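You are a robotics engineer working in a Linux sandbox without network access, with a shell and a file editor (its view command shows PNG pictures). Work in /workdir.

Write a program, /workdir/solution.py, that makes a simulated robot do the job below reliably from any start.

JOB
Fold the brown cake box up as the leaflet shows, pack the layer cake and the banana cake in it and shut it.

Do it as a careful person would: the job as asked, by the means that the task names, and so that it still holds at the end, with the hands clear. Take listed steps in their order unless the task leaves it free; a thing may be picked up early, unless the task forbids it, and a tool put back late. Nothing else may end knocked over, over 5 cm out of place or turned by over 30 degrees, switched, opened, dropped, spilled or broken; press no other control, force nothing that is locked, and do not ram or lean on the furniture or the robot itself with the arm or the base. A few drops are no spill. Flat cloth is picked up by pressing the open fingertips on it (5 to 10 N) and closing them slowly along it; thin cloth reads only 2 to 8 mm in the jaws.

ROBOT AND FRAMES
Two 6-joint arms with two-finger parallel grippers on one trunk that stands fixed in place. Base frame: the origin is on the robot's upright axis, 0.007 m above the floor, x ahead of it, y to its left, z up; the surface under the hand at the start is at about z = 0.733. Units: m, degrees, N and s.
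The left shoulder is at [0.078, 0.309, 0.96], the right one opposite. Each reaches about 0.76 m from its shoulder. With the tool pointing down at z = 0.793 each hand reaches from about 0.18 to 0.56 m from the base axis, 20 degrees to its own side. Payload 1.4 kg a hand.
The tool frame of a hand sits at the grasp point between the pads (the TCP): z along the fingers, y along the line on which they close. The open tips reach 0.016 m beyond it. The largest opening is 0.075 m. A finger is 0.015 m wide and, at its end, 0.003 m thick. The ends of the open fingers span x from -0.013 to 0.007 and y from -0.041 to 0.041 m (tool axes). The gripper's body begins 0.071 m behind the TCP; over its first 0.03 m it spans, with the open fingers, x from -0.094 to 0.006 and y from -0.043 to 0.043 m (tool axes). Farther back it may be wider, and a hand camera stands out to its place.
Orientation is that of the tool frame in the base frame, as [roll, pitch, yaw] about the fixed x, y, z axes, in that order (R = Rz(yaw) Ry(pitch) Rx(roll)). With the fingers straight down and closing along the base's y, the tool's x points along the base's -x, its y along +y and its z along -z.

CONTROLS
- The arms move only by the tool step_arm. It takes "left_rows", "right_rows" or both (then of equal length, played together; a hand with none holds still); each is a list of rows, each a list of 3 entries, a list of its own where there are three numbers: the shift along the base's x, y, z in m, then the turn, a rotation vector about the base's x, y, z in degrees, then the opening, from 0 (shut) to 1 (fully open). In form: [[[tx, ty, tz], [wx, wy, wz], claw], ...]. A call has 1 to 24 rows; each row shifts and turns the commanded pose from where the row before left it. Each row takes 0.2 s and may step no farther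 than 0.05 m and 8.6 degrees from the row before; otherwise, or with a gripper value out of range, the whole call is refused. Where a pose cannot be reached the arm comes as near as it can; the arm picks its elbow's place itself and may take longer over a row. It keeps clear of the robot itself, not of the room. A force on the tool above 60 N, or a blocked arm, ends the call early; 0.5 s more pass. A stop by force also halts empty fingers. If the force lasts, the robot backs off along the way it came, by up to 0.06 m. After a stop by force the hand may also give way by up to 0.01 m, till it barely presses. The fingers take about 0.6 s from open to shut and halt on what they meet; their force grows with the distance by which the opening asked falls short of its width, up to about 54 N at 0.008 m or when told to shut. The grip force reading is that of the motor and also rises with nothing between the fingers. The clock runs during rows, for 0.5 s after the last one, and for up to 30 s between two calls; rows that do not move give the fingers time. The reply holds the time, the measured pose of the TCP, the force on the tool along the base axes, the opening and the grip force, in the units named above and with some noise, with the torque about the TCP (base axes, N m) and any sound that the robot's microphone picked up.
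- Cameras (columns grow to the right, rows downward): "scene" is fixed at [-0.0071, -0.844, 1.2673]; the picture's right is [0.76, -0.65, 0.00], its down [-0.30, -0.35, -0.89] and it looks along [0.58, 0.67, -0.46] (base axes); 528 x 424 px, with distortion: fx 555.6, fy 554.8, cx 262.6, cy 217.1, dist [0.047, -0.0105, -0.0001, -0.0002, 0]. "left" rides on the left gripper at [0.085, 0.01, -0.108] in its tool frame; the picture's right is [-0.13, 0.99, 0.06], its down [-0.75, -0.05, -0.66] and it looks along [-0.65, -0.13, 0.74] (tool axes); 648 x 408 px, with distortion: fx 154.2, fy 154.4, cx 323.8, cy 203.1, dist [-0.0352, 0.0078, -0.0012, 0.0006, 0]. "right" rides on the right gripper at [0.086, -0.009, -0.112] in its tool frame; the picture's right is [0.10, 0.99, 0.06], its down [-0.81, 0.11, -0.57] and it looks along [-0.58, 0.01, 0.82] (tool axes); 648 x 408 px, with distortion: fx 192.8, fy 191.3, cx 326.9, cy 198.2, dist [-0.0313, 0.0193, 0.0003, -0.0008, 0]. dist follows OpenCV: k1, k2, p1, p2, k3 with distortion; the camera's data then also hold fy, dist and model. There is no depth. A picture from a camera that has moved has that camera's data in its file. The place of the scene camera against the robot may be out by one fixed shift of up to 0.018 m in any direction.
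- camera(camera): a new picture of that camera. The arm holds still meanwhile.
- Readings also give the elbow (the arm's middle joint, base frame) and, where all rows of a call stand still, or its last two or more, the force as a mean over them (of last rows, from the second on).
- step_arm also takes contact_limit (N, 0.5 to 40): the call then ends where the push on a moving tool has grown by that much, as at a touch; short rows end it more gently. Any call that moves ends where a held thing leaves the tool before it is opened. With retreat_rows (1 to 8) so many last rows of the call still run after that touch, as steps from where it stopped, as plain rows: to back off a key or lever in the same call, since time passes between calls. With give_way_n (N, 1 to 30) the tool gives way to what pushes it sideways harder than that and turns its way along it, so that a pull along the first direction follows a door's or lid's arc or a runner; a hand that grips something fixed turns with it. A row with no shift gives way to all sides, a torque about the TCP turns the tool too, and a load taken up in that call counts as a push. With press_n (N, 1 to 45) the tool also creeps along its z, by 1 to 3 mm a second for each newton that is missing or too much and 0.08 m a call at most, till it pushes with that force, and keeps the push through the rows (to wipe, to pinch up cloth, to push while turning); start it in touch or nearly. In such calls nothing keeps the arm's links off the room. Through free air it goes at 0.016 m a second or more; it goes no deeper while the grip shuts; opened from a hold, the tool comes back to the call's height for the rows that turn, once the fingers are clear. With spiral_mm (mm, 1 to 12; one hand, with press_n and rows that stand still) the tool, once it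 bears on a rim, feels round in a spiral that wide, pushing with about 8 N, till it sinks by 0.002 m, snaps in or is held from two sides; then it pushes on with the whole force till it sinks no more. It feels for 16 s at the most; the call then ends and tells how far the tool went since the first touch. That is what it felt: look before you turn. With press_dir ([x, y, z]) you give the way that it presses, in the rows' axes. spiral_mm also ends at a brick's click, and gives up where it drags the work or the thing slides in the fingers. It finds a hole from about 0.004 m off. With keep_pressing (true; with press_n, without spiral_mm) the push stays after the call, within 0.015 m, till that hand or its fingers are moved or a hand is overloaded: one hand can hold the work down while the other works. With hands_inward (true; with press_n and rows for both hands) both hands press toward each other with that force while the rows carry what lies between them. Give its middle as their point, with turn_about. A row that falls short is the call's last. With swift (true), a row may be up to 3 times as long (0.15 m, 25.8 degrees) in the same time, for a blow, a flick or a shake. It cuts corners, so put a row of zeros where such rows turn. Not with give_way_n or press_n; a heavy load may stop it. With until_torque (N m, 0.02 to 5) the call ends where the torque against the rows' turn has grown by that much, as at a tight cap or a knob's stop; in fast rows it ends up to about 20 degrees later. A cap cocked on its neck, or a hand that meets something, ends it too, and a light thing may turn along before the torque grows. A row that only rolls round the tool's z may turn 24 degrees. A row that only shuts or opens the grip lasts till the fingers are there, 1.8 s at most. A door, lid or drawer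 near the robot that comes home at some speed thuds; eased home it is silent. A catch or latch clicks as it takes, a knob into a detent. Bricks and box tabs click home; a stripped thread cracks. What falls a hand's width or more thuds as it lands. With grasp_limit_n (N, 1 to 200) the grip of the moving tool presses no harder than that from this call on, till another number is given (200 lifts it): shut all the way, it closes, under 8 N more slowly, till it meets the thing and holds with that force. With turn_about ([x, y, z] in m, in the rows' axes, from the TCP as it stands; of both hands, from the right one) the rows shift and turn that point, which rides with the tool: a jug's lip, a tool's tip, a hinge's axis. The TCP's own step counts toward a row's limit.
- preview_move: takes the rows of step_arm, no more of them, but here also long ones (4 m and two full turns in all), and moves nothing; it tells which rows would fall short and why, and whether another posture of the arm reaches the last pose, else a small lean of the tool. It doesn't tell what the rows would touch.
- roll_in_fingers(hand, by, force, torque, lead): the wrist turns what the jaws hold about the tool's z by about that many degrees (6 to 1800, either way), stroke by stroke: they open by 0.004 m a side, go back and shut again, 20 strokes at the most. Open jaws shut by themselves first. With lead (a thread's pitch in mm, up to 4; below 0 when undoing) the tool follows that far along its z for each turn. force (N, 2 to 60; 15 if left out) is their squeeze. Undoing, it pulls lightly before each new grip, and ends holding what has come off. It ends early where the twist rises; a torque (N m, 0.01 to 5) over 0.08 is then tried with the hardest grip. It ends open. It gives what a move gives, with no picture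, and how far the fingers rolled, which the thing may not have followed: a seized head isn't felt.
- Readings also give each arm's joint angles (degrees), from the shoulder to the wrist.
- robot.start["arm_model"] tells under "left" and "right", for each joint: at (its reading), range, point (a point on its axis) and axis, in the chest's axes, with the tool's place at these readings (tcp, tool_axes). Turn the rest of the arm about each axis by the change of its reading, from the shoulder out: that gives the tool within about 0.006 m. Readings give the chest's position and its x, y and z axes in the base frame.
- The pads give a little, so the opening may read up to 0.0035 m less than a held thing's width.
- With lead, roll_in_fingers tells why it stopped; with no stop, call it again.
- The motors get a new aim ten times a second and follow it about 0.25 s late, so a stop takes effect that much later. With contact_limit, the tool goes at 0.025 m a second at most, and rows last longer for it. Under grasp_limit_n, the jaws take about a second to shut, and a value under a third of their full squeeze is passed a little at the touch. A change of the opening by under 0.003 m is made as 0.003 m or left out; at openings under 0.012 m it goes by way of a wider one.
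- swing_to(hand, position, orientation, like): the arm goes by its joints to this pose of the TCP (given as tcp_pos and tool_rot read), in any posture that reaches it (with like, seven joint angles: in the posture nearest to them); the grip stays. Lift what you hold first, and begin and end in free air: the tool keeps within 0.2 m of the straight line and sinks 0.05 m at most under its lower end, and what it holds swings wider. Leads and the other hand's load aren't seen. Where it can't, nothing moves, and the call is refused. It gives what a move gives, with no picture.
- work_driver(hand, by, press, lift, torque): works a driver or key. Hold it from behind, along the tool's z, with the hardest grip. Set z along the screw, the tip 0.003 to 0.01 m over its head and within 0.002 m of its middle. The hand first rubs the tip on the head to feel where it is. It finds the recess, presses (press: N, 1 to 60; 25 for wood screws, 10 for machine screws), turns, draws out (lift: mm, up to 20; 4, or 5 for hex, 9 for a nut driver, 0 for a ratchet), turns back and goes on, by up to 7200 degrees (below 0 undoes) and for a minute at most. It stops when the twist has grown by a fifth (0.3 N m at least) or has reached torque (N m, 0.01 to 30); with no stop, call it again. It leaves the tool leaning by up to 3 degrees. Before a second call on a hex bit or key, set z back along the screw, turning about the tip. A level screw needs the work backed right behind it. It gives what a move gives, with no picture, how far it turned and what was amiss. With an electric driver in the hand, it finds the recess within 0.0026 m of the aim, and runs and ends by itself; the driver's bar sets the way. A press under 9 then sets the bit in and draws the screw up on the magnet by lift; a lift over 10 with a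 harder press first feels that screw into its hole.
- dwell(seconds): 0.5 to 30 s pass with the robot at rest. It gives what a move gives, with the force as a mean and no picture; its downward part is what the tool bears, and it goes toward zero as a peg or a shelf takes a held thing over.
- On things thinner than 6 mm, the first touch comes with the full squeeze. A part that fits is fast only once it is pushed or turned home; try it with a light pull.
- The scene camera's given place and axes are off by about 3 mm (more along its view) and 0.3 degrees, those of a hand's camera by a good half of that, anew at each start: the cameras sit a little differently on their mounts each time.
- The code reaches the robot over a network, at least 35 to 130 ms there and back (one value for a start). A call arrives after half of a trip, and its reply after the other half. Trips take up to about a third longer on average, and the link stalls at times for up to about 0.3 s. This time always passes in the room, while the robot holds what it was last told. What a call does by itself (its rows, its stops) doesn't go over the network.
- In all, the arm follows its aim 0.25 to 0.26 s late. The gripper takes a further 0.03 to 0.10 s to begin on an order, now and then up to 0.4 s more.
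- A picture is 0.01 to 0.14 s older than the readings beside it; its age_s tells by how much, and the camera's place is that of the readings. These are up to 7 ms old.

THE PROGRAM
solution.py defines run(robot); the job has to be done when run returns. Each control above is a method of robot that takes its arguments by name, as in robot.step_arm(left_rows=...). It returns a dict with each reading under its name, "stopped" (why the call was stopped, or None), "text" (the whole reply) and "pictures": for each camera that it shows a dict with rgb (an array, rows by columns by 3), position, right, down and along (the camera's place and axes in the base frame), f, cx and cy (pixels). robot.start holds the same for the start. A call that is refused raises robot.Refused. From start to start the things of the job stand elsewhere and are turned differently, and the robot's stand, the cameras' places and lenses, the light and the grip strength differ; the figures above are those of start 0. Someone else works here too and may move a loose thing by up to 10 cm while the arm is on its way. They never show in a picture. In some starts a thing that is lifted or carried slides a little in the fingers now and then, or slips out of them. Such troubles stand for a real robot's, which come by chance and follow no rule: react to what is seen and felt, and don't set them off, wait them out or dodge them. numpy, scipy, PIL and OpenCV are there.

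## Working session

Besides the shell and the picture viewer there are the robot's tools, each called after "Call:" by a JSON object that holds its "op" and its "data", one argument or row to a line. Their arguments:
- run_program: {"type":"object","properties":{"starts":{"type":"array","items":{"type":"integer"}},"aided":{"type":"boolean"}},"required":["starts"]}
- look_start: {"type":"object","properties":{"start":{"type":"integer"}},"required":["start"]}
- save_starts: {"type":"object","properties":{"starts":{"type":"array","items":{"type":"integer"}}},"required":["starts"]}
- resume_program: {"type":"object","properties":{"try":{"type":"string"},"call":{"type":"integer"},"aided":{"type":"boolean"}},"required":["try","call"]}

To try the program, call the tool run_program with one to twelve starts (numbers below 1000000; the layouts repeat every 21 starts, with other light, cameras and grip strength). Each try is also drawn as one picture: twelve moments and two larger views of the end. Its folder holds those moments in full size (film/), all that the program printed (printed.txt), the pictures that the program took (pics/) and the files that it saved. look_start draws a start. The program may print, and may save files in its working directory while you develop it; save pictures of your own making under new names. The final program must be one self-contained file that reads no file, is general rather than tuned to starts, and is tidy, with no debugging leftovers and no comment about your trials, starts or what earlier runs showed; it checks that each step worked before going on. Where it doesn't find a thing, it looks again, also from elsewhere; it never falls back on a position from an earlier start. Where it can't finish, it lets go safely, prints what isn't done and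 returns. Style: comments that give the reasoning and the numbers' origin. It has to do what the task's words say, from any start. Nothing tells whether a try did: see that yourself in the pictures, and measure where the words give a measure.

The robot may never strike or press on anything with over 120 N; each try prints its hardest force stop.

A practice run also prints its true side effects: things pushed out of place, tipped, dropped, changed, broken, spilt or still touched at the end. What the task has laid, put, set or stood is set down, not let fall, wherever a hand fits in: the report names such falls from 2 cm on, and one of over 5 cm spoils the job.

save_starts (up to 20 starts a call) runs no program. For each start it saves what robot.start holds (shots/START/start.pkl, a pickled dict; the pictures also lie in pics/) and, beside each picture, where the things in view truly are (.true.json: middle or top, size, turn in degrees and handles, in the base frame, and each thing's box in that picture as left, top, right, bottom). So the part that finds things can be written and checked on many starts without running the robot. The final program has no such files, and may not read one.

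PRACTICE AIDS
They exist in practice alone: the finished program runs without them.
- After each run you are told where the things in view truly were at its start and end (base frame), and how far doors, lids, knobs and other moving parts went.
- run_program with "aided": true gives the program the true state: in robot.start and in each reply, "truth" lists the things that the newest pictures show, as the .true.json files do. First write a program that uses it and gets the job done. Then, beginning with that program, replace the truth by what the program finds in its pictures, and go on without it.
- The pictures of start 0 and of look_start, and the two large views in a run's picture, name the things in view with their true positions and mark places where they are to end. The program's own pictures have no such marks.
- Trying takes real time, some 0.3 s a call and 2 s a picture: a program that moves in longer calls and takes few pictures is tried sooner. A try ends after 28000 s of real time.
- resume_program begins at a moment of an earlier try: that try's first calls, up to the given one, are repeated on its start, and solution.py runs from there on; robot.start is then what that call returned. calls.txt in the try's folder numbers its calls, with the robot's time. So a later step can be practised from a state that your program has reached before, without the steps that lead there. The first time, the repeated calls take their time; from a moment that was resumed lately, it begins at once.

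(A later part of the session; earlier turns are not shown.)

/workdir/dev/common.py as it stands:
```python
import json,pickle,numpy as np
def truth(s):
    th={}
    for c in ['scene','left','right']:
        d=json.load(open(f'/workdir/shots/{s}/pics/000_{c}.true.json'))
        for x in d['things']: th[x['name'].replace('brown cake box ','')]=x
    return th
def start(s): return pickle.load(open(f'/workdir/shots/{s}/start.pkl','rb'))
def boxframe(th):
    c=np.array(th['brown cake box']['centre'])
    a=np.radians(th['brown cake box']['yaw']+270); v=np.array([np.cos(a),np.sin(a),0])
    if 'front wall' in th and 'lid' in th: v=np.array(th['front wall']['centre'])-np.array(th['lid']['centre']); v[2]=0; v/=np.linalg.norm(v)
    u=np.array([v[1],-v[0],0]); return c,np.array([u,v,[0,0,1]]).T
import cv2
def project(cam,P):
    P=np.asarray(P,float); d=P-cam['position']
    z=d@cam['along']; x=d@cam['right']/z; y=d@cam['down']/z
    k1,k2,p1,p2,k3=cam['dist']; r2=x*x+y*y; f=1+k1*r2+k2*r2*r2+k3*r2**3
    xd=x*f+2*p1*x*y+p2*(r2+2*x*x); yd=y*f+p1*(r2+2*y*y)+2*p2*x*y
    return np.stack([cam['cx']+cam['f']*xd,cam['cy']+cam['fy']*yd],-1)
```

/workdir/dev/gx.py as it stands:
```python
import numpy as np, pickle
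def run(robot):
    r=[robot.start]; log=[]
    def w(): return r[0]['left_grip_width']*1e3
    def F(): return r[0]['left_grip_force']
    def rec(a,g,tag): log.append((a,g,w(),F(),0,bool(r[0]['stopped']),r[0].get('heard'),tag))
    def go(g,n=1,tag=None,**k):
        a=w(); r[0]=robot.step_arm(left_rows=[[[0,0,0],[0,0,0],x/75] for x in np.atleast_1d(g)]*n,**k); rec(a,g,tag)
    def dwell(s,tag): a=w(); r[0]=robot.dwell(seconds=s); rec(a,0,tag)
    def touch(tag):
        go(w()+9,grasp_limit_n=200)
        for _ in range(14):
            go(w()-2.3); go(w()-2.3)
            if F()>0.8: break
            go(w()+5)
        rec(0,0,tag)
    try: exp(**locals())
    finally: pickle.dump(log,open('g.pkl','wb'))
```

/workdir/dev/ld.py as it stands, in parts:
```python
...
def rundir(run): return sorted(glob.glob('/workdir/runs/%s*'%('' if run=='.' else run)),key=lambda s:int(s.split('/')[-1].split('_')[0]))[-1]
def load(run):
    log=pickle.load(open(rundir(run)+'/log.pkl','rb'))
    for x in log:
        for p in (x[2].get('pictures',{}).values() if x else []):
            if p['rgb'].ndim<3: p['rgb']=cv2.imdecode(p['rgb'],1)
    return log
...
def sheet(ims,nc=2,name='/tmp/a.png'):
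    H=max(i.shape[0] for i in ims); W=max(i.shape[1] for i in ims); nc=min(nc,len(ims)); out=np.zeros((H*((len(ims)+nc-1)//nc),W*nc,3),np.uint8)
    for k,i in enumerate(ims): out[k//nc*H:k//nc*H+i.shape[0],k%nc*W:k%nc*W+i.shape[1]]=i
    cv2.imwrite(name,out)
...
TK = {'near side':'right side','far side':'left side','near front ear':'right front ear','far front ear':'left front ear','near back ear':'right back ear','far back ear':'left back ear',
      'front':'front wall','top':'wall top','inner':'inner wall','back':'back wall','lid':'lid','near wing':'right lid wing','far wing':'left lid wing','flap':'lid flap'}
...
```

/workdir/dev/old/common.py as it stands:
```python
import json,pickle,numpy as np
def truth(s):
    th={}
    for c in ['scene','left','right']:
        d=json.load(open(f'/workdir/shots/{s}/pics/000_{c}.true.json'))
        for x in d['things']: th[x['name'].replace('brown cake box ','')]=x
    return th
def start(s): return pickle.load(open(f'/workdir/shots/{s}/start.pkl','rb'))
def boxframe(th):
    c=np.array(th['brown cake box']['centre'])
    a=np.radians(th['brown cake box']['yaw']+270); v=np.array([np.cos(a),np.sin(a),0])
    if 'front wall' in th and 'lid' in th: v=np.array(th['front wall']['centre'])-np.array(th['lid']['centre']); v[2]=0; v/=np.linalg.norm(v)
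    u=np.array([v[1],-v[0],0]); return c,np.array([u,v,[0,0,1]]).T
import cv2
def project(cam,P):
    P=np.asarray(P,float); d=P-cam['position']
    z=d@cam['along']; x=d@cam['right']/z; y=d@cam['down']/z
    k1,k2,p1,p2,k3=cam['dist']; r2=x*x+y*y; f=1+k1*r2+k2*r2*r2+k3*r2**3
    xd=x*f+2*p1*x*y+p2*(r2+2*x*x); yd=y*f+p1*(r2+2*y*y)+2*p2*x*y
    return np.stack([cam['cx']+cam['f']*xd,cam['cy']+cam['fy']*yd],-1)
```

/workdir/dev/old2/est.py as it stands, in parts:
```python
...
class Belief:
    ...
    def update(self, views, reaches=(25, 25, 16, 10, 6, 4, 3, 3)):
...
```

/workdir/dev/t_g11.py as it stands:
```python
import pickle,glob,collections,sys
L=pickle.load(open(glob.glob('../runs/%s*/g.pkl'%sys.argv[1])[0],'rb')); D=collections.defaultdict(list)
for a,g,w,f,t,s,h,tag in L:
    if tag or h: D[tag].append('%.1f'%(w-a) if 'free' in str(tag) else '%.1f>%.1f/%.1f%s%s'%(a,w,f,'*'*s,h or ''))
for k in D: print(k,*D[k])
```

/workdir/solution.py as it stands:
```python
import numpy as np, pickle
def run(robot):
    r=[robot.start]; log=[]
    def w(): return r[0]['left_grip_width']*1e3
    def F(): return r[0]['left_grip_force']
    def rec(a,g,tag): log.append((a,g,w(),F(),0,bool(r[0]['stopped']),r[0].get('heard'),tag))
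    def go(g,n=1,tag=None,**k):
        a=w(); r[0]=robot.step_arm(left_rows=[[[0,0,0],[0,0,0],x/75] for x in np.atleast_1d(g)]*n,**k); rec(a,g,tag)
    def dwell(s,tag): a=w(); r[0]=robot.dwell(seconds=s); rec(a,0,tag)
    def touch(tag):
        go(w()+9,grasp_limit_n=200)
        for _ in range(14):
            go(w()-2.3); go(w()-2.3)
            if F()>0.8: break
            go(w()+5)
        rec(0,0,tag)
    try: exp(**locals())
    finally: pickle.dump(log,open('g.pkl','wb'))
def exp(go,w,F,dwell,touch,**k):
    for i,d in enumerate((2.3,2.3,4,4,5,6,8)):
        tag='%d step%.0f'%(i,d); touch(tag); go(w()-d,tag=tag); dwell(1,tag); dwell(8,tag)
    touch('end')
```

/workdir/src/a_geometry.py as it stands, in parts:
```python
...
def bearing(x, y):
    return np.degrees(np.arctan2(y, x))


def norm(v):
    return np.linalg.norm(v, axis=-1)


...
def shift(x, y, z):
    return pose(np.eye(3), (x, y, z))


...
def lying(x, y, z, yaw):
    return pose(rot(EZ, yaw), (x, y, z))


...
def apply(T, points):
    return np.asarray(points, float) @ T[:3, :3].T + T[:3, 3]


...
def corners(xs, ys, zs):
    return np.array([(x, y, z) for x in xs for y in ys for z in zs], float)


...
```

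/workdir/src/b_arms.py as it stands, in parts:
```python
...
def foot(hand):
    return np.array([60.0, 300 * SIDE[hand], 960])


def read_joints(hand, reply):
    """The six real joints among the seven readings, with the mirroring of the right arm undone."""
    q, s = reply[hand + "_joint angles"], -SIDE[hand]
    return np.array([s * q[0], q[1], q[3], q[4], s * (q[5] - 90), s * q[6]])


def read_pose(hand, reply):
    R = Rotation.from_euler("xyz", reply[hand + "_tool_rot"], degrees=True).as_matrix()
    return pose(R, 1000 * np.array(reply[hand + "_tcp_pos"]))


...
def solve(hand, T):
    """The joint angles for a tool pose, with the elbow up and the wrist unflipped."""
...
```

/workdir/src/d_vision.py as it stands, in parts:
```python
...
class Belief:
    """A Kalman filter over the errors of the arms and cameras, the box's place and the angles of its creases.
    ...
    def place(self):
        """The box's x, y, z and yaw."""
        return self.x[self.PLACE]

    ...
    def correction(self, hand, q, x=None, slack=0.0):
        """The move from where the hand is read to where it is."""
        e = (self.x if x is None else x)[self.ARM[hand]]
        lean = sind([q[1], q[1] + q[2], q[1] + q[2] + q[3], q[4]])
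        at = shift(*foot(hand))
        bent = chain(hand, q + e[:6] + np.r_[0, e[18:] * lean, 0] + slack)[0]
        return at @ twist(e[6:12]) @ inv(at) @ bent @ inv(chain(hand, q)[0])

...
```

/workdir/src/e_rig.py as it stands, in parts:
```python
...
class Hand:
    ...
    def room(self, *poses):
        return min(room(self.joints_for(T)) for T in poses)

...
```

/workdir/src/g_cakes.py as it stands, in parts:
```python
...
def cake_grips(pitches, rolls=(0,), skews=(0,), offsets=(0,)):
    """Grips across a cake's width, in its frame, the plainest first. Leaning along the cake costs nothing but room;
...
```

```bash
cd /workdir/dev; cat > t_g12.py <<'E'
"""t_g12.py RUN a b cake: like t_g8, only the calls at which something changes"""
from ld import *
run,a,b=sys.argv[1:4]; name=(sys.argv+['layer'])[4]+' cake'; L=pickle.load(open(rundir(run)+'/log.pkl','rb')); S,K=pickle.load(open(rundir(run)+'/states.pkl','rb')); a,b=int(a),int(b)
st=pickle.loads(S[max(k for k in S if k<=a)]); B=Belief(st['x'],st['cov']); th={}; o=[]; last=-9
for i,x in enumerate(L[:b]):
    if not x: continue
    n,k,r=x; th.update({x['name']:x for x in r.get('truth',[])})
    if i<a or 'left_grip_width' not in r or name not in th: continue
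    c=th[name]; T=B.correction('left',read_joints('left',r))@read_pose('left',r); F=lying(*(1000*np.array(c['centre'][:2])+st['off'][:2]),B.place[2]-1.5,c['yaw']); T=inv(F)@T
    f=r['left_grip_force']
    if f>1:
        if i-last>8: o.append('\nz%s y%s c%s yaw%.0f'%(np.round(T[:3,2],2).tolist(),np.round(T[:3,1],2).tolist(),np.round(1000*np.array(c['centre'][:2])).tolist(),c['yaw']))
        last=i
    if f>1 or (i-last<2 and k.get('left_rows') and norm(np.array([x[0] for x in k['left_rows']]).sum(0))>.002):
        o.append('%d %.1f/%.1f tip%s cz%.0f t%d%s'%(i,r['left_grip_width']*1e3,f,','.join('%.0f'%v for v in apply(T,TIP)),1000*c['centre'][2],c['tilt'],' STOP'*bool(r['stopped'])))
print(' | '.join(o))
E
./py t_g12.py 077_start23 45 260 layer; ./py t_g12.py 077_start16 45 260 banana;  ./py t_g12.py 077_start18 45 120 layer
```

```text
z[-0.6, 0.26, -0.75] y[-0.2, -0.96, -0.17] c[712.0, 225.0] yaw-137 | 56 55.6/8.1 tip29,-3,13 cz757 t0 | 57 55.9/6.7 tip29,-3,13 cz757 t0 | 58 55.6/5.6 tip28,-3,15 cz757 t0 | 59 55.2/3.3 tip30,-2,30 cz766 t8 | 60 35.7/0.1 tip25,-6,42 cz757 t0 STOP | 
z[-0.64, 0.15, -0.75] y[-0.02, -0.98, -0.17] c[684.0, 188.0] yaw-139 | 91 51.8/4.0 tip26,-4,14 cz757 t0 | 94 51.7/5.3 tip26,-4,14 cz757 t0 | 97 51.7/5.4 tip26,-4,14 cz757 t0 | 100 51.7/5.8 tip26,-4,14 cz757 t0 | 
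z[-0.64, 0.12, -0.76] y[0.02, -0.98, -0.18] c[689.0, 189.0] yaw-142 | 110 47.6/6.6 tip33,-4,8 cz757 t0 | 111 47.6/6.8 tip33,-4,8 cz757 t0 | 112 47.2/4.5 tip33,-4,10 cz757 t0 | 113 43.4/5.7 tip31,-6,27 cz759 t8 | 114 43.4/5.4 tip33,-5,28 cz760 t8 | 115 43.4/5.1 tip38,-5,34 cz768 t13 | 116 43.4/5.6 tip37,-1,33 cz767 t12 | 117 43.4/5.6 tip37,-2,32 cz768 t12 | 118 43.4/5.7 tip37,-3,29 cz763 t10 | 119 43.5/6.5 tip36,-0,26 cz759 t6 | 120 43.4/5.2 tip36,-2,29 cz760 t9 | 121 43.4/4.9 tip34,-6,34 cz767 t11 | 122 43.3/4.8 tip32,-7,32 cz760 t9 | 123 43.5/6.3 tip33,-6,29 cz759 t7 | 124 44.0/8.9 tip34,-5,26 cz758 t4 | 125 44.0/8.4 tip35,-5,24 cz758 t3 | 126 58.0/0.0 tip35,-9,24 cz757 t0 | 
z[-0.49, 0.3, -0.82] y[-0.01, -0.94, -0.34] c[695.0, 190.0] yaw-142 | 150 50.5/3.8 tip20,-5,14 cz757 t0 | 153 50.3/3.9 tip20,-5,14 cz757 t0 | 156 50.1/4.0 tip19,-5,14 cz757 t0 | 159 50.0/5.0 tip19,-5,14 cz757 t0 | 164 46.3/4.6 tip25,-7,22 cz757 t0 | 166 47.6/1.2 tip26,-5,21 cz757 t0 | 
z[-0.52, 0.29, -0.8] y[0.05, -0.93, -0.37] c[713.0, 186.0] yaw-146 | 179 37.7/1.7 tip29,-11,26 cz757 t0 | 
z[-0.77, 0.05, -0.64] y[-0.07, -1.0, -0.0] c[721.0, 180.0] yaw-154 | 226 44.0/1.1 tip25,-6,5 cz757 t0 | 229 43.1/1.2 tip26,-6,5 cz757 t0 | 235 41.9/1.9 tip28,-7,5 cz757 t0 | 238 41.4/3.8 tip28,-7,5 cz757 t0 | 241 41.3/4.9 tip28,-7,5 cz757 t0 | 244 41.3/5.3 tip28,-7,5 cz757 t0 | 247 40.5/12.7 tip28,-7,5 cz757 t0 | 248 40.5/12.9 tip29,-4,8 cz757 t1 | 249 40.5/12.1 tip27,-7,14 cz765 t1 | 250 40.5/12.0 tip27,-6,19 cz769 t1 | 251 40.5/12.3 tip31,1,32 cz783 t4 | 252 40.5/11.9 tip31,0,27 cz779 t1 | 253 40.5/12.3 tip31,1,27 cz779 t1 | 254 40.5/12.5 tip30,1,26 cz779 t2 | 255 40.5/12.4 tip32,1,15 cz767 t1 | 256 40.5/12.4 tip31,2,12 cz765 t1 | 257 40.5/12.2 tip32,1,5 cz757 t0 | 258 50.5/0.1 tip21,-3,18 cz757 t0

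z[0.58, 0.39, -0.72] y[-0.19, 0.92, 0.35] c[638.0, 100.0] yaw-102 | 61 49.6/3.8 tip-2,-3,23 cz763 t1 | 64 49.3/3.4 tip-2,-3,24 cz763 t0 | 67 48.3/5.9 tip-2,-3,24 cz763 t2 | 68 48.3/5.8 tip-2,-3,24 cz763 t2 | 69 44.5/7.1 tip-3,-4,30 cz763 t1 | 70 27.5/0.2 tip-10,-8,38 cz763 t0 STOP | 71 0.0/45.8 tip-24,-37,38 cz763 t0 | 72 0.0/46.5 tip-25,-37,34 cz763 t0 | 73 14.1/0.0 tip-25,-36,35 cz763 t0 | 
z[0.5, 0.3, -0.81] y[0.01, 0.94, 0.35] c[626.0, 110.0] yaw-85 | 101 47.4/1.8 tip-3,-0,18 cz763 t1 | 104 46.7/3.0 tip-3,-1,18 cz763 t1 | 107 46.2/2.8 tip-3,-1,19 cz763 t1 | 110 45.9/3.5 tip-3,-1,20 cz763 t1 | 112 47.0/1.3 tip-3,-1,20 cz763 t1 | 113 44.5/8.8 tip-3,-1,20 cz763 t1 STOP | 114 44.5/7.7 tip-3,-1,20 cz763 t1 | 115 44.5/8.4 tip-3,-1,20 cz763 t1 | 116 44.2/7.2 tip-3,-0,22 cz763 t1 | 117 33.3/0.0 tip-1,-9,37 cz763 t0 STOP | 120 0.0/17.9 tip-24,-51,36 cz763 t0 | 121 0.0/18.0 tip-23,-56,38 cz763 t0 | 122 0.0/17.9 tip-24,-56,36 cz763 t0 | 123 14.1/0.0 tip-24,-56,37 cz763 t0 | 
z[0.7, 0.37, -0.61] y[-0.2, 0.92, 0.33] c[703.0, 123.0] yaw-85 | 169 50.9/1.1 tip-27,-6,25 cz763 t1 | 172 50.2/2.9 tip-27,-5,24 cz763 t1 STOP | 173 50.2/1.9 tip-29,-5,23 cz763 t1 | 176 49.8/3.2 tip-28,-5,24 cz763 t1 | 179 49.1/2.5 tip-28,-6,26 cz763 t1 STOP | 180 49.1/2.6 tip-28,-6,27 cz763 t1 | 183 48.6/3.7 tip-28,-5,24 cz763 t2 | 186 47.5/4.6 tip-28,-6,27 cz763 t1 | 188 48.6/1.5 tip-28,-7,27 cz763 t1 | 189 46.1/8.4 tip-28,-7,27 cz763 t1 | 190 46.1/8.7 tip-28,-7,27 cz763 t1 | 191 44.6/3.4 tip-29,-7,34 cz765 t3 | 192 44.6/2.6 tip-29,-7,40 cz768 t5 | 193 19.0/0.0 tip-20,-16,47 cz763 t1 STOP | 194 0.0/31.2 tip-60,-138,38 cz763 t1 | 195 0.0/31.6 tip-60,-137,37 cz763 t1 | 196 14.1/0.1 tip-60,-138,36 cz763 t1 | 
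z[0.71, 0.37, -0.6] y[-0.18, 0.92, 0.35] c[708.0, 124.0] yaw-72 | 226 50.2/2.4 tip-2,-1,21 cz763 t1 | 229 49.8/2.8 tip-2,-1,22 cz763 t1 STOP | 230 49.8/2.3 tip-2,-1,22 cz763 t1 | 233 49.0/2.0 tip-3,-2,22 cz763 t1 STOP | 234 49.1/2.0 tip-3,-2,22 cz763 t1 | 237 48.6/3.3 tip-4,-1,22 cz763 t1 | 240 46.6/5.1 tip-5,-2,24 cz763 t2 | 242 47.8/1.7 tip-5,-3,24 cz763 t1 | 243 45.1/8.4 tip-5,-3,24 cz763 t2 | 244 45.1/8.7 tip-5,-2,25 cz763 t2 | 245 44.5/4.5 tip-6,-3,28 cz763 t3 | 246 40.6/13.8 tip-5,-5,30 cz763 t1 | 247 39.7/7.6 tip-0,-1,32 cz772 t8 | 248 39.7/7.8 tip0,-0,38 cz778 t7 | 249 39.7/7.3 tip0,-1,40 cz780 t7 | 250 39.5/8.1 tip0,-0,25 cz766 t6 | 251 39.5/8.0 tip1,1,24 cz764 t5 | 252 39.5/7.5 tip1,1,23 cz764 t5 | 253 49.4/0.0 tip10,-1,33 cz763 t1

z[0.55, 0.19, -0.81] y[0.2, 0.92, 0.35] c[656.0, 46.0] yaw-26 | 54 57.2/1.4 tip-31,-0,19 cz762 t0 | 57 57.2/4.9 tip-32,-0,17 cz762 t0 | 58 57.2/4.0 tip-32,-0,17 cz762 t0 | 59 28.2/0.1 tip-31,-10,32 cz762 t0 STOP | 61 0.0/27.1 tip-31,-22,39 cz762 t0 | 62 0.0/27.0 tip-201,110,35 cz762 t0 | 63 0.0/26.9 tip-203,107,38 cz762 t0 | 64 0.0/27.6 tip-201,108,38 cz762 t0 | 65 14.0/0.1 tip-203,108,36 cz762 t0 | 
z[0.76, 0.21, -0.61] y[0.01, 0.94, 0.34] c[672.0, 59.0] yaw-47 | 88 52.8/3.7 tip22,2,21 cz762 t0 | 91 52.4/3.2 tip21,2,20 cz763 t3 | 94 52.2/5.6 tip21,2,20 cz762 t2 | 97 52.6/7.5 tip20,2,19 cz762 t1 | 98 52.6/7.8 tip19,2,19 cz762 t1 | 99 52.4/7.3 tip21,2,20 cz762 t1 | 100 52.4/7.4 tip20,3,31 cz773 t1 | 101 52.4/7.5 tip21,3,35 cz776 t1 | 102 52.4/7.5 tip18,1,42 cz784 t3 | 103 52.4/7.6 tip18,-1,41 cz784 t3 | 104 52.4/7.3 tip18,1,26 cz770 t2 | 105 52.4/7.2 tip18,0,23 cz766 t3 | 106 52.4/7.6 tip17,1,17 cz762 t1 | 107 62.4/0.0 tip22,2,26 cz762 t0
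```

```bash
cd /workdir/dev; cat ../src/b_arms.py; sed -n '/^class Cake/,$p' ../src/d_vision.py; cat common.py | head -40
```

```text
# ---------------------------------------------------------------- the arms

# Link lengths and joint ranges are those of robot.start["arm_model"], the ranges less 2 degrees.
SIDE = {"left": 1, "right": -1}
SHOULDER_OUT, UPPER, FORE, FORE_UP, WRIST = 20, 264, 245, 60, 74
TOOL = np.array([44, 0, 166.3])
LOW = np.array([-148.0, -88, 14, -88, -88, -118])
HIGH = np.array([148.0, 118, 175, 88, 88, 118])
TIP = np.array([0, 0, 16.0])  # the fingers' ends in the tool's frame
JAWS = 75.0
DOWN = np.diag([-1.0, 1, -1])


def foot(hand):
    return np.array([60.0, 300 * SIDE[hand], 960])


def read_joints(hand, reply):
    """The six real joints among the seven readings, with the mirroring of the right arm undone."""
    q, s = reply[hand + "_joint angles"], -SIDE[hand]
    return np.array([s * q[0], q[1], q[3], q[4], s * (q[5] - 90), s * q[6]])


def read_pose(hand, reply):
    R = Rotation.from_euler("xyz", reply[hand + "_tool_rot"], degrees=True).as_matrix()
    return pose(R, 1000 * np.array(reply[hand + "_tcp_pos"]))


def chain(hand, q):
    """The tool's pose, and a point and the direction of each joint's axis."""
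    R1 = rot(EZ, q[0])
    R2 = R1 @ rot(EY, q[1])
    R3 = R2 @ rot(EY, q[2])
    R4 = R3 @ rot(EY, q[3])
    R5 = R4 @ rot(EX, q[4])
    R6 = R5 @ rot(EZ, q[5])
    p1 = foot(hand)
    p2 = p1 + R1[:, 0] * SHOULDER_OUT
    p3 = p2 + R2[:, 2] * UPPER
    p4 = p3 + R3[:, 2] * FORE - R3[:, 0] * FORE_UP
    p5 = p4 + R4[:, 2] * WRIST
    axes = np.array([EZ, R1[:, 1], R1[:, 1], R1[:, 1], R4[:, 0], R5[:, 2]])
    return pose(R6, p5 + R6 @ TOOL), np.array([p1, p2, p3, p4, p5, p5]), axes


def solve(hand, T):
    """The joint angles for a tool pose, with the elbow up and the wrist unflipped."""
    R = T[:3, :3]
    w = T[:3, 3] - R @ TOOL - foot(hand)
    q1 = bearing(w[0], w[1])
    M = rot(EZ, -q1) @ R
    pitch = bearing(M[2, 2], M[0, 2]) % 360
    r = np.hypot(w[0], w[1]) - SHOULDER_OUT - WRIST * sind(pitch)
    z = w[2] - WRIST * cosd(pitch)
    fore = np.hypot(FORE, FORE_UP)
    bend = np.degrees(np.arccos(np.clip((r * r + z * z - UPPER ** 2 - fore ** 2) / (2 * UPPER * fore), -1, 1)))
    q2 = bearing(z, r) - bearing(UPPER + fore * cosd(bend), fore * sind(bend))
    q3 = bend + bearing(FORE, FORE_UP)
    return np.array([q1, q2, q3, pitch - q2 - q3, -np.degrees(np.arcsin(np.clip(M[1, 2], -1, 1))), bearing(M[1, 1], M[1, 0])])


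def room(q):
    """Degrees left to the nearest joint stop. A nearly straight elbow counts as one: under 50 degrees, which is
    a room of 3, the hand can be 10 mm short of its reading."""
    return min((q - LOW).min(), (HIGH - q).min(), (q[2] - 25) / 9)


def aim(z, y):
    """Tool axes with the fingers along z, closing as nearly along y as that allows."""
    z = unit(z)
    y = unit(y - np.dot(y, z) * z)
    return np.column_stack([np.cross(y, z), y, z])


def placed(R, point, at=TIP):
    """The tool pose that puts the tool's point `at` on `point`."""
    return pose(R, point - R @ at)


def fingertip(way, gap, up=0):
    """The inner face of one finger (way +1 or -1 along the tool's y), `up` from its end."""
    return TIP + (0, way * gap / 2, -up)


def hand_shapes(gap):
    """The gripper as convex lumps in the tool's frame: the task's figures, and the taper that the hand's camera shows."""
    finger = np.vstack([corners((-7, 6), (0, 3), [16]), corners([-45], (0, 10), [-28]), corners((-94, 7), (0, 20), (-52, -71))])
    fingers = [(finger + (0, gap / 2, 0)) * (1, way, 1) for way in (1, -1)]
    return fingers + [corners((-94, 8), (-45, 45), (-60, -90)), corners((-75, -13), (-30, 30), (-90, -200))]


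CAMERA_LUMP = np.vstack([corners((72, 104), (-24, 24), (-100, -136)), corners([-20], (-6, 6), (-112, -128))])


def arm_shapes(hand, q):
    """The links as convex lumps in the base frame."""
    _, (_, shoulder, elbow, wrist, knuckle, _), axes = chain(hand, q)
    up = -FORE_UP * (rot(EZ, q[0]) @ rot(EY, q[1] + q[2]))[:, 0]
    ball = unit(corners(*[(-1, 0, 1)] * 3))
    links = [(shoulder, elbow, 50), (elbow, elbow + up, 52), (elbow + up, wrist, 38), (wrist, knuckle, 58)]
    return [np.vstack([a + radius * ball, b + radius * ball]) for a, b, radius in links]
class Cake:
    """A cake as a block that lies at x, y, z (its underside) and yaw."""

    def __init__(self, name, x, y, z, yaw, percent=100):
        self.name, self.numbers = name, np.array([x, y, z, yaw, percent], float)
        self.frame, self.size = lying(x, y, z, yaw), CAKE_SIZE * percent / 100

    def rim(self, level=1, margin=0):
        """Its outline in the base frame, at the underside (0) or the top (1)."""
        x, y = self.size[:2] / 2 + margin
        return apply(self.frame, finer(corners((-x, x), (-y, y), [level * self.size[2]])[[0, 1, 3, 2]]))

    def patch(self, view, T, margin=0, boxed=False):
        """The pixels by which it is known: its top, and the banana cake's brown sides too unless they are seen against card."""
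        levels = (0.9, 1) if boxed or self.name == "layer cake" else (0.1, 1)
        return view.paint([apply(T, np.vstack([self.rim(level, margin) for level in levels]))], convex=True)


def crust(view):
    """How much redder than card each pixel is."""
    return cv2.GaussianBlur(np.float32(view.hue @ (1, -BROWN[0] / BROWN[1])), (0, 0), 1)


def mottled_patch(view):
    """The banana cake against card: its crust is redder and its slices are yellower. In deep shadow, hue is mere noise."""
    light, usable = view.rgb.sum(-1), view.clear * (1 - grow(np.uint8(view.hue[..., 0] < -0.12), 2))
    unlike = np.abs(crust(view) - np.median(np.r_[crust(view)[usable > 0], 0]))
    unlike *= np.minimum(1, light / np.average(light, weights=usable + 1e-9)) * usable
    mask = cv2.morphologyEx(np.uint8(unlike > max(0.045, 0.3 * unlike.max())), cv2.MORPH_OPEN, np.ones((2, 2)))
    blobs = cv2.findContours(cv2.morphologyEx(mask, cv2.MORPH_CLOSE, np.ones((5, 5))), cv2.RETR_EXTERNAL, cv2.CHAIN_APPROX_SIMPLE)[0]
    parts = [blob for blob in blobs if cv2.contourArea(blob) >= 0.15 * max(map(cv2.contourArea, blobs))]
    return cv2.fillPoly(0 * mask, [cv2.convexHull(np.vstack(parts))], 1) if parts else mask


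def cake_votes(name, view, boxed=False):
    """1 where a pixel has the cake's colour, -1 where it has the ground's. The line is drawn at a quarter of its depth of hue."""
    if boxed and name == "banana cake":
        return np.float32((2.0 * mottled_patch(view) - 1) * view.clear)
    red, blue = view.hue[..., 0], view.hue[..., 1]
    fade = np.interp(view.rgb[..., 1], (130, 230), (1, 0.3))  # the share of its hue that a glossy top keeps in glare
    green, brown = np.minimum(-red - 0.08 * fade, -red - blue - 0.2 * fade), np.minimum(red - blue - 0.06 - 0.14 * fade, red)
    return np.float32(np.clip((green if name == "layer cake" else brown) / (0.04 * fade), -1, 1) * view.clear)


def fit_cake(belief, views, cake, steps=(10, 10, 0, 8, 3), boxed=False):
    """The cake moved to where the pictures show it, and how well it stands out there (up to 1)."""
    cameras, votes, clear = [inv(belief.camera(view)) for view in views], [], []
    for view, T in zip(views, cameras):
        belief.mask_robot(view)
        mouth = view.paint([apply(T @ belief.box, 0.92 * RIMS["base"] + WALL * EZ)])
        view.clear *= mouth if boxed else 1 - grow(belief.silhouette(view, T, belief.frames(belief.x)), 2)
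        view.balance(mouth if boxed else cake.patch(view, T, 50) - cake.patch(view, T, 15), 100)
        clear.append(view.clear * (view.rgb[..., 1] < 240))  # full glare is white on cake and table alike
        votes.append(cake_votes(cake.name, view, boxed) * clear[-1])

    def total(images, numbers, margin=0):
        patches = [Cake(cake.name, *numbers).patch(view, T, margin, boxed) for view, T in zip(views, cameras)]
        return sum(image[patch > 0].sum() for image, patch in zip(images, patches))

    found = climb(lambda numbers: total(votes, numbers) * (1 - ((numbers[4] - 100) / 30) ** 2), cake.numbers, steps, 0.4)
    inside = total(votes, found) / max(total(clear, found), 150)
    around = (total(votes, found, 12) - total(votes, found)) / max(total(clear, found, 12) - total(clear, found), 100)
    cake = Cake(cake.name, *found)
    if cake.name == "banana cake" and inside > 0:  # with its slices it is mottled, unlike a drawn box or a brown floor
        tones = np.concatenate([crust(view)[cake.patch(view, T, 0, boxed) * view.clear > 0] for view, T in zip(views, cameras)])
        inside = min(inside, np.ptp(np.percentile(tones, (20, 90))) / 0.11)
    return cake, min(inside, -around)


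def find_cake(belief, views, name):
    """The likeliest place of a cake on the table, and how sure that is: up to 0.8, if the pictures show all of it."""
    table, votes, voters = belief.place[2] - CARD / 2, 0, 1
    for view in views:
        T = inv(belief.camera(view))
        belief.mask_robot(view)
        view.clear *= 1 - grow(belief.silhouette(view, T, belief.frames(belief.x)), 2)
        view.balance(view.paint([apply(T, TABLE_MIDDLE)]), 100)
        vote, seen = from_above(belief, view, cake_votes(name, view), table + CAKE_SIZE[2])
        votes, voters = votes + vote * seen, voters + seen
    places = slide(votes / voters, [Cake(name, 0, 0, 0, 0).rim()], 3, (np.abs(GRID[..., :2] - (530, 100)) < (230, 500)).all(-1))
    cake, quality = max((fit_cake(belief, views, Cake(name, x, y, table, yaw)) for x, y, yaw in places), key=lambda fit: fit[1])
    shown = np.any([view.shows(apply(inv(belief.camera(view)), cake.rim())) for view in views], 0)
    return cake, min(quality, shown.mean() - 0.2)
import json,pickle,numpy as np
def truth(s):
    th={}
    for c in ['scene','left','right']:
        d=json.load(open(f'/workdir/shots/{s}/pics/000_{c}.true.json'))
        for x in d['things']: th[x['name'].replace('brown cake box ','')]=x
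    return th
def start(s): return pickle.load(open(f'/workdir/shots/{s}/start.pkl','rb'))
def boxframe(th):
    c=np.array(th['brown cake box']['centre'])
    a=np.radians(th['brown cake box']['yaw']+270); v=np.array([np.cos(a),np.sin(a),0])
    if 'front wall' in th and 'lid' in th: v=np.array(th['front wall']['centre'])-np.array(th['lid']['centre']); v[2]=0; v/=np.linalg.norm(v)
    u=np.array([v[1],-v[0],0]); return c,np.array([u,v,[0,0,1]]).T
import cv2
def project(cam,P):
    P=np.asarray(P,float); d=P-cam['position']
    z=d@cam['along']; x=d@cam['right']/z; y=d@cam['down']/z
    k1,k2,p1,p2,k3=cam['dist']; r2=x*x+y*y; f=1+k1*r2+k2*r2*r2+k3*r2**3
    xd=x*f+2*p1*x*y+p2*(r2+2*x*x); yd=y*f+p1*(r2+2*y*y)+2*p2*x*y
    return np.stack([cam['cx']+cam['f']*xd,cam['cy']+cam['fy']*yd],-1)
```

```bash
cd /workdir/dev; cat > t_far.py <<'E'
from ld import *
def ok(F,grips,m=3):
    return next((G for G in grips if min(room(solve('left',F@G)),room(solve('left',shift(0,0,40)@F@G)))>m),None) is not None
LEVEL=cake_grips(range(-20,61,5)); LEVEL2=cake_grips(range(-20,61,5),offsets=(-15,0,15))
ims=[]
for s in range(40):
    th=truth(s); o=[]; far=False
    for n in CAKES:
        if n not in th: o.append(n[:3]+'?'); continue
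        c=th[n]; p=1000*np.array(c['centre']); F=lying(p[0],p[1],p[2]-16,c['yaw']); d=p[:2]-foot('left')[:2]; a=(c['yaw']-bearing(*d)+90)%180-90
        k='P' if ok(F,PLAIN_GRIPS) else 'L' if ok(F,LEVEL) else 'L2' if ok(F,LEVEL2) else 'FAR'
        if k!='P': far=True; o.append('%s %s (%.0f,%.0f) r%.0f a%.0f'%(n[:3],k,p[0],p[1],norm(d),a))
    if o: print(s,*o)
    if far:
        im=np.full((300,330,3),255,np.uint8); P=lambda q:np.int32(np.c_[(560-q[:,1])/2.4,(900-q[:,0])/2.4])
        for n,c in th.items():
            if 'centre' not in c or 'size' not in c: continue
            F=lying(*(1000*np.array(c['centre'])),c.get('yaw',0)); x,y=500*np.array(c['size'][:2])
            col=(0,160,0) if n=='layer cake' else (0,90,200) if n=='banana cake' else (170,170,170) if n in TK.values() or 'box' in n else (200,0,0)
            q=P(apply(F,corners((-x,x),(-y,y),[0])[[0,1,3,2]])); cv2.polylines(im,[q],True,col,1)
            if col==(200,0,0): cv2.putText(im,n[:12],tuple(map(int,q.mean(0)-(20,0))),0,.35,col,1)
        cv2.putText(im,str(s),(4,16),0,.5,(0,0,0),1); cv2.circle(im,tuple(map(int,P(foot('left')[None])[0])),int(480/2.4),(0,0,255),1); cv2.rectangle(im,(0,0),(329,299),(0,0,0),1); ims.append(im)
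sheet(ims,5)
E
./py t_far.py
```

```text
0 lay FAR (714,145) r672 a-68
2 lay FAR (713,225) r657 a50
3 lay L (653,106) r624 a41
4 lay FAR (594,111) r566 a81
5 ban FAR (654,120) r621 a75
9 lay L (627,62) r615 a-21
11 ban FAR (646,283) r586 a80
13 lay FAR (660,94) r634 a-55
14 ban L (690,215) r636 a3
16 ban FAR (639,100) r613 a-84
17 ban L (686,274) r627 a-32
18 lay L (657,47) r648 a-3
19 lay L (490,-60) r561 a60
21 lay FAR (714,145) r672 a-68
23 lay FAR (713,225) r657 a50
24 lay L (653,106) r624 a41
25 lay FAR (594,111) r566 a81
26 ban FAR (654,120) r621 a75
30 lay L (627,62) r615 a-21
32 ban FAR (645,283) r585 a80
34 lay FAR (660,94) r634 a-55
35 ban L (690,215) r636 a3
37 ban FAR (639,100) r613 a-84
38 ban L (686,274) r627 a-32
39 lay L (657,47) r648 a-3
```

View /tmp/a.png

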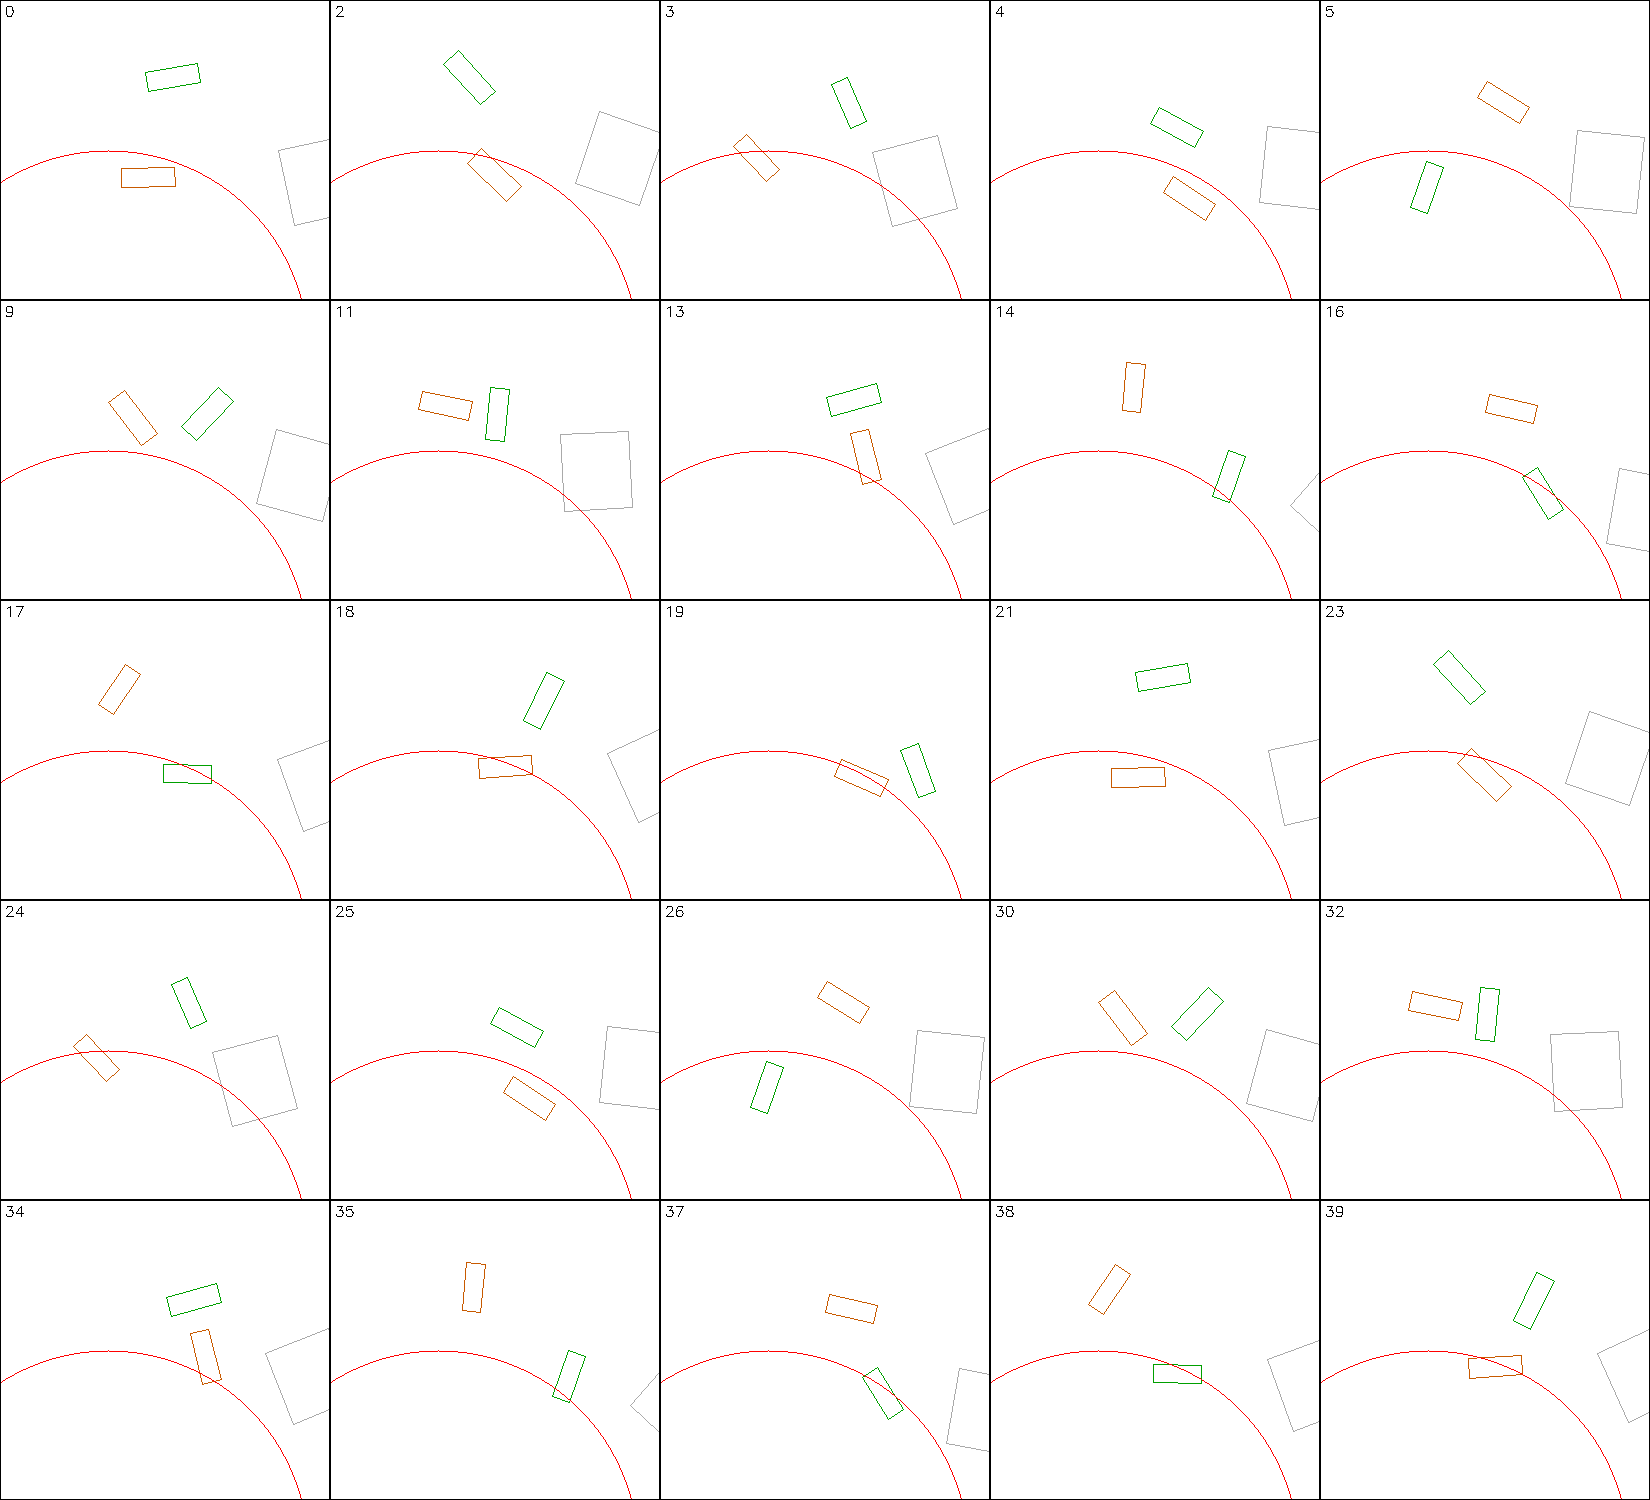

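```bash
cd /workdir/dev; cat gx.py > ../solution.py; cat >> ../solution.py <<'E'
def exp(go,w,F,dwell,touch,**k):
    touch('first')
    for i in range(90):
        go(w()+5); go(w()-2.2); go(w()-2.2,tag='a')
        if i%10==9: dwell(2,'d')
E
cut -c1-900 ../runs/077_start26/notes.txt | tail -5 | cut -c1-900
```

```text
[787] <726 ban q81 0,1,1> grip 43.6/43.9 5.0N carry_cake: ban584,118,759,0 <787 88,84 3,1,-1> <787 ban q-60 -106,-138,21> 
[841] <794 ban q85 -1,0,-2> grip 43.9/43.2 4.9N LEFT carry_cake: ban606,276,759,0 <841 82,86 4,1,-1> <841 ban q-58 -130,-291,18> 
[908] <849 ban q77 1,3,1> grip 43.6/44.6 5.5N carry_cake: ban469,25,762,0 <908 89,90 3,2,-1> <908 ban q72 3,0,1>  #8 done
[978] <913 94,89 -1,-5,0> hold_front: lay467,-39,762,0 push_lid: BA=90 LI=17 () stand_back_wall:  push_lid: fbe=90 LI=58 (LI=92 FL=88 box470,-6,746,-1) tuck_flap:  <975 91,100 0,-1,-1 LI~87>  #9 done
[980] END  cpu 34
```

Call:
{"op": "resume_program", "data": {
  "try": "077_start19",
  "call": 70
}}

```text
start 19: the program ran to its end; ended at 423 s after 309 calls; force stops 0; side effects: order layer cake is still touched; picture: runs/081_start19/film.png
truly, at the start (base frame, m): brown cake box middle [0.424, -0.349, 0.748], turned -170.0 degrees; layer cake middle [0.49, -0.06, 0.763], turned 20.0 degrees; brown cake box inside top [0.425, -0.351, 0.749], turned -170.0 degrees; banana cake middle [0.473, 0.077, 0.763], turned 67.0 degrees; brown cake box right side middle [0.308, -0.37, 0.748], turned to 0.0 degrees (shut 90.0, open 0.0); brown cake box right front ear middle [0.289, -0.264, 0.748], turned to -0.0 degrees (shut 90.0, open 0.0); brown cake box front wall middle [0.405, -0.242, 0.748], turned to -0.0 degrees (shut 90.0, open 0.0); brown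 cake box right back ear middle [0.327, -0.476, 0.748], turned to 0.0 degrees (shut 90.0, open 0.0); brown cake box wall top middle [0.4, -0.213, 0.748], turned to -0.0 degrees (shut 90.0, open 0.0); brown cake box inner wall middle [0.395, -0.184, 0.748], turned to -0.0 degrees (shut 90.0, open 0.0); brown cake box back wall middle [0.443, -0.456, 0.748], turned to -0.0 degrees (shut 90.0, open 0.0); brown cake box right lid wing middle [0.357, -0.579, 0.748], turned to 0.0 degrees (shut 90.0, open 0.0); brown cake box left side middle [0.541, -0.328, 0.748], turned to 0.0 degrees (shut 90.0, open 0.0); brown cake box left front ear middle [0.521, -0.222, 0.748], turned to -0.0 degrees (shut 90.0, open 0.0); brown cake box lid middle [0.462, -0.557, 0.748], turned to 0.0 degrees (shut 90.0, open 0.0); brown cake box left back ear middle [0.559, -0.434, 0.748], turned to 0.0 degrees (shut 90.0, open 0.0)
truly, at the end (base frame, m): brown cake box middle [0.424, -0.349, 0.748], turned -170.0 degrees; layer cake middle [0.49, -0.061, 0.763], turned 19.0 degrees; brown cake box inside top [0.425, -0.351, 0.749], turned -170.0 degrees; banana cake middle [0.473, 0.077, 0.763], turned 67.0 degrees; brown cake box inner wall middle [0.395, -0.184, 0.748], turned to -0.0 degrees (shut 90.0, open 0.0); brown cake box left front ear middle [0.521, -0.222, 0.748], turned to -0.0 degrees (shut 90.0, open 0.0); brown cake box wall top middle [0.4, -0.213, 0.748], turned to -0.0 degrees (shut 90.0, open 0.0); brown cake box right back ear middle [0.327, -0.476, 0.748], turned to 0.0 degrees (shut 90.0, open 0.0); brown cake box right side middle [0.308, -0.37, 0.748], turned to 0.0 degrees (shut 90.0, open 0.0); brown cake box front wall middle [0.405, -0.242, 0.748], turned to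 -0.0 degrees (shut 90.0, open 0.0); brown cake box back wall middle [0.443, -0.456, 0.748], turned to -0.0 degrees (shut 90.0, open 0.0); brown cake box right lid wing middle [0.357, -0.579, 0.748], turned to 0.0 degrees (shut 90.0, open 0.0); brown cake box right front ear middle [0.289, -0.264, 0.748], turned to -0.0 degrees (shut 90.0, open 0.0); brown cake box lid middle [0.462, -0.557, 0.748], turned to 0.0 degrees (shut 90.0, open 0.0); brown cake box left side middle [0.541, -0.328, 0.748], turned to 0.0 degrees (shut 90.0, open 0.0); brown cake box left back ear middle [0.559, -0.434, 0.748], turned to 0.0 degrees (shut 90.0, open 0.0)
truly, parts that move: brown cake box right side turns from 90 (shut) to 0 (open) degrees: 0 at the start, 0 to 0 on the way, 0 at the end; brown cake box right front ear turns from 90 (shut) to 0 (open) degrees: -0 at the start, -0 to -0 on the way, -0 at the end; brown cake box front wall turns from 90 (shut) to 0 (open) degrees: -0 at the start, -0 to -0 on the way, -0 at the end; brown cake box right back ear turns from 90 (shut) to 0 (open) degrees: 0 at the start, 0 to 0 on the way, 0 at the end; brown cake box wall top turns from 90 (shut) to 0 (open) degrees: -0 at the start, -0 to -0 on the way, -0 at the end; brown cake box inner wall turns from 90 (shut) to 0 (open) degrees: -0 at the start, -0 to -0 on the way, -0 at the end; brown cake box back wall turns from 90 (shut) to 0 (open) degrees: -0 at the start, -0 to -0 on the way, -0 at the end; brown cake box right lid wing turns from 90 (shut) to 0 (open) degrees: 0 at the start, 0 to 0 on the way, 0 at the end
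```

```bash
cd /workdir/dev; python3 t_g11.py 081; ./py t_g12.py 077_start26 750 790 banana;  ./py t_g12.py 077_start26 815 842 banana; cut -c1-600 ../runs/077_start26/notes.txt | head -3
```

```text
first 0.0>44.5/2.4
a 46.5>44.2/3.7 46.3>44.2/4.6 46.2>44.1/4.7 46.1>44.1/4.6 46.1>44.1/5.4 46.1>44.1/4.7 46.1>44.1/5.1 46.1>44.1/5.2 46.1>44.1/5.0 46.1>44.1/5.0 46.1>44.0/4.9 46.1>44.0/5.2 46.1>44.0/4.8 46.1>44.0/4.6 46.1>44.0/5.0 46.1>44.1/4.9 46.1>44.1/5.3 46.1>44.1/4.9 46.1>44.0/5.2* 46.1>44.0/4.9* 46.1>44.0/4.6* 46.1>44.0/4.7 46.1>44.0/5.6* 46.1>44.0/4.9 46.1>44.0/4.9 46.1>44.1/5.2 46.1>44.0/4.7 46.1>44.0/5.0* 46.1>44.0/4.7 46.1>44.0/4.9* 46.1>44.0/4.8 46.1>44.0/5.2* 46.1>44.0/5.2 46.1>44.0/5.5 46.1>44.0/4.9 46.1>44.0/4.8* 46.1>44.0/5.4* 46.1>44.0/5.0* 46.1>44.0/4.8 46.1>44.0/4.8* 46.1>44.0/4.8 46.1>44.0/5.7* 46.1>44.0/5.5* 46.1>44.0/4.6* 46.1>44.0/4.9* 46.1>44.0/5.0 46.1>44.1/4.9 46.1>44.0/4.6* 46.1>44.0/5.2* 46.1>44.0/5.3* 46.1>44.0/5.6* 46.1>44.0/5.0* 46.1>44.0/5.2 46.1>44.0/5.1 46.1>44.0/4.7* 46.1>44.0/5.1* 46.1>44.0/4.6* 46.1>44.0/4.7* 46.1>44.0/5.4 46.1>44.0/4.5* 46.1>44.0/5.1* 46.1>44.0/5.7 46.1>44.0/4.5 46.1>44.0/5.5* 46.1>44.0/4.9* 46.1>44.0/5.1 46.1>44.0/5.2* 46.1>44.0/5.5* 46.1>44.0/4.8* 46.1>44.0/4.6* 46.1>44.0/4.6* 46.1>44.0/5.6* 46.1>44.0/4.7* 46.1>44.0/5.1* 46.1>44.0/5.0* 46.1>44.0/5.4* 46.1>44.0/5.5* 46.1>44.0/4.7* 46.1>44.0/4.6* 46.1>44.0/5.0* 46.1>44.0/5.4* 46.1>44.0/5.3* 46.1>44.0/5.7* 46.1>44.0/5.3* 46.1>44.0/5.2* 46.1>44.0/5.3* 46.1>44.0/4.6* 46.1>44.0/5.2* 46.1>44.0/4.8 46.1>44.0/4.9*
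d 44.1>44.0/5.1 44.0>44.0/4.4 44.0>44.0/4.8 44.0>44.0/5.4 44.0>44.0/5.5 44.0>44.0/5.1 44.0>44.0/5.0 44.0>44.0/5.1 44.0>44.0/4.8

z[0.34, -0.0, -0.94] y[0.0, 1.0, -0.0] c[600.0, 130.0] yaw-17 | 756 43.6/2.8 tip-30,-1,8 cz759 t0 | 759 43.6/3.6 tip-30,-1,9 cz759 t0 | 762 43.6/5.0 tip-30,-1,9 cz759 t0 | 763 43.6/4.3 tip-31,-1,12 cz761 t1 | 764 43.9/0.1 tip-23,2,34 cz759 t0 | 765 43.2/4.7 tip-24,-0,33 cz759 t0 | 766 43.9/7.7 tip-25,9,33 cz764 t13 | 767 43.9/7.3 tip-26,9,31 cz763 t9 | 768 43.9/7.1 tip-26,10,30 cz763 t9 | 769 43.9/7.0 tip-27,10,30 cz763 t9 | 770 43.9/7.6 tip-27,10,30 cz763 t9 | 771 44.3/10.2 tip-29,9,24 cz761 t4 | 772 44.3/10.4 tip-28,9,21 cz759 t0 | 773 44.3/8.8 tip-29,8,22 cz759 t0 | 774 44.3/8.6 tip-31,-7,25 cz765 t15 | 775 43.6/5.8 tip-28,-6,17 cz759 t0 | 776 43.6/6.3 tip-27,-6,18 cz759 t0 | 777 43.6/5.9 tip-27,-5,19 cz759 t0 | 778 43.6/5.9 tip-27,-5,18 cz759 t0 | 779 43.6/6.7 tip-28,-4,18 cz759 t0 | 780 43.6/6.7 tip-27,-4,17 cz759 t0 | 781 43.6/6.4 tip-27,-4,16 cz759 t0 | 782 54.0/1.3 tip-29,-9,12 cz759 t0 | 783 53.6/0.0 tip-41,-10,41 cz759 t0

z[0.49, -0.02, -0.87] y[0.03, 1.0, 0.0] c[584.0, 117.0] yaw-7 | 821 44.3/2.5 tip28,0,7 cz759 t0 | 824 43.9/4.0 tip28,-0,8 cz759 t0 | 827 43.9/4.9 tip28,-0,8 cz759 t0 | 828 43.9/4.4 tip28,0,10 cz760 t1 | 829 43.6/2.7 tip27,0,23 cz769 t10 STOP | 830 43.6/3.0 tip27,-0,24 cz770 t10 | 831 43.9/4.5 tip28,1,23 cz771 t7 | 832 43.9/4.2 tip28,1,22 cz769 t7 | 833 43.9/4.3 tip28,1,19 cz767 t7 | 834 43.9/3.7 tip27,3,15 cz764 t5 | 835 43.6/2.8 tip27,3,8 cz759 t0 | 836 53.6/0.2 tip29,2,11 cz759 t0
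[35] cal 100,99,99,98,100,94,99,98,99,99,99,95,99,97 off -4,2,0,1 box488,-129,746,-6 lay450,303,759,0 ban654,120,759,0 #0 done
[125] <39 no ban55> <47 ban q94 0,3,1> gripR 49.3/43.2 7.0N carry_cake: ban600,130,759,0 <78 lay q87 -1,1,0> grip 43.6/42.9 5.1N carry_cake: lay603,277,759,0  #1 done
[166] <128 99,99 0,3,0> stroke: ns=16 <139 100,97 0,1,0> stroke: ns=26 <150 99,99 -1,1,-1 ns~31> (ns=115) bend: ns=64 <166 93,99 0,0,0> 
```

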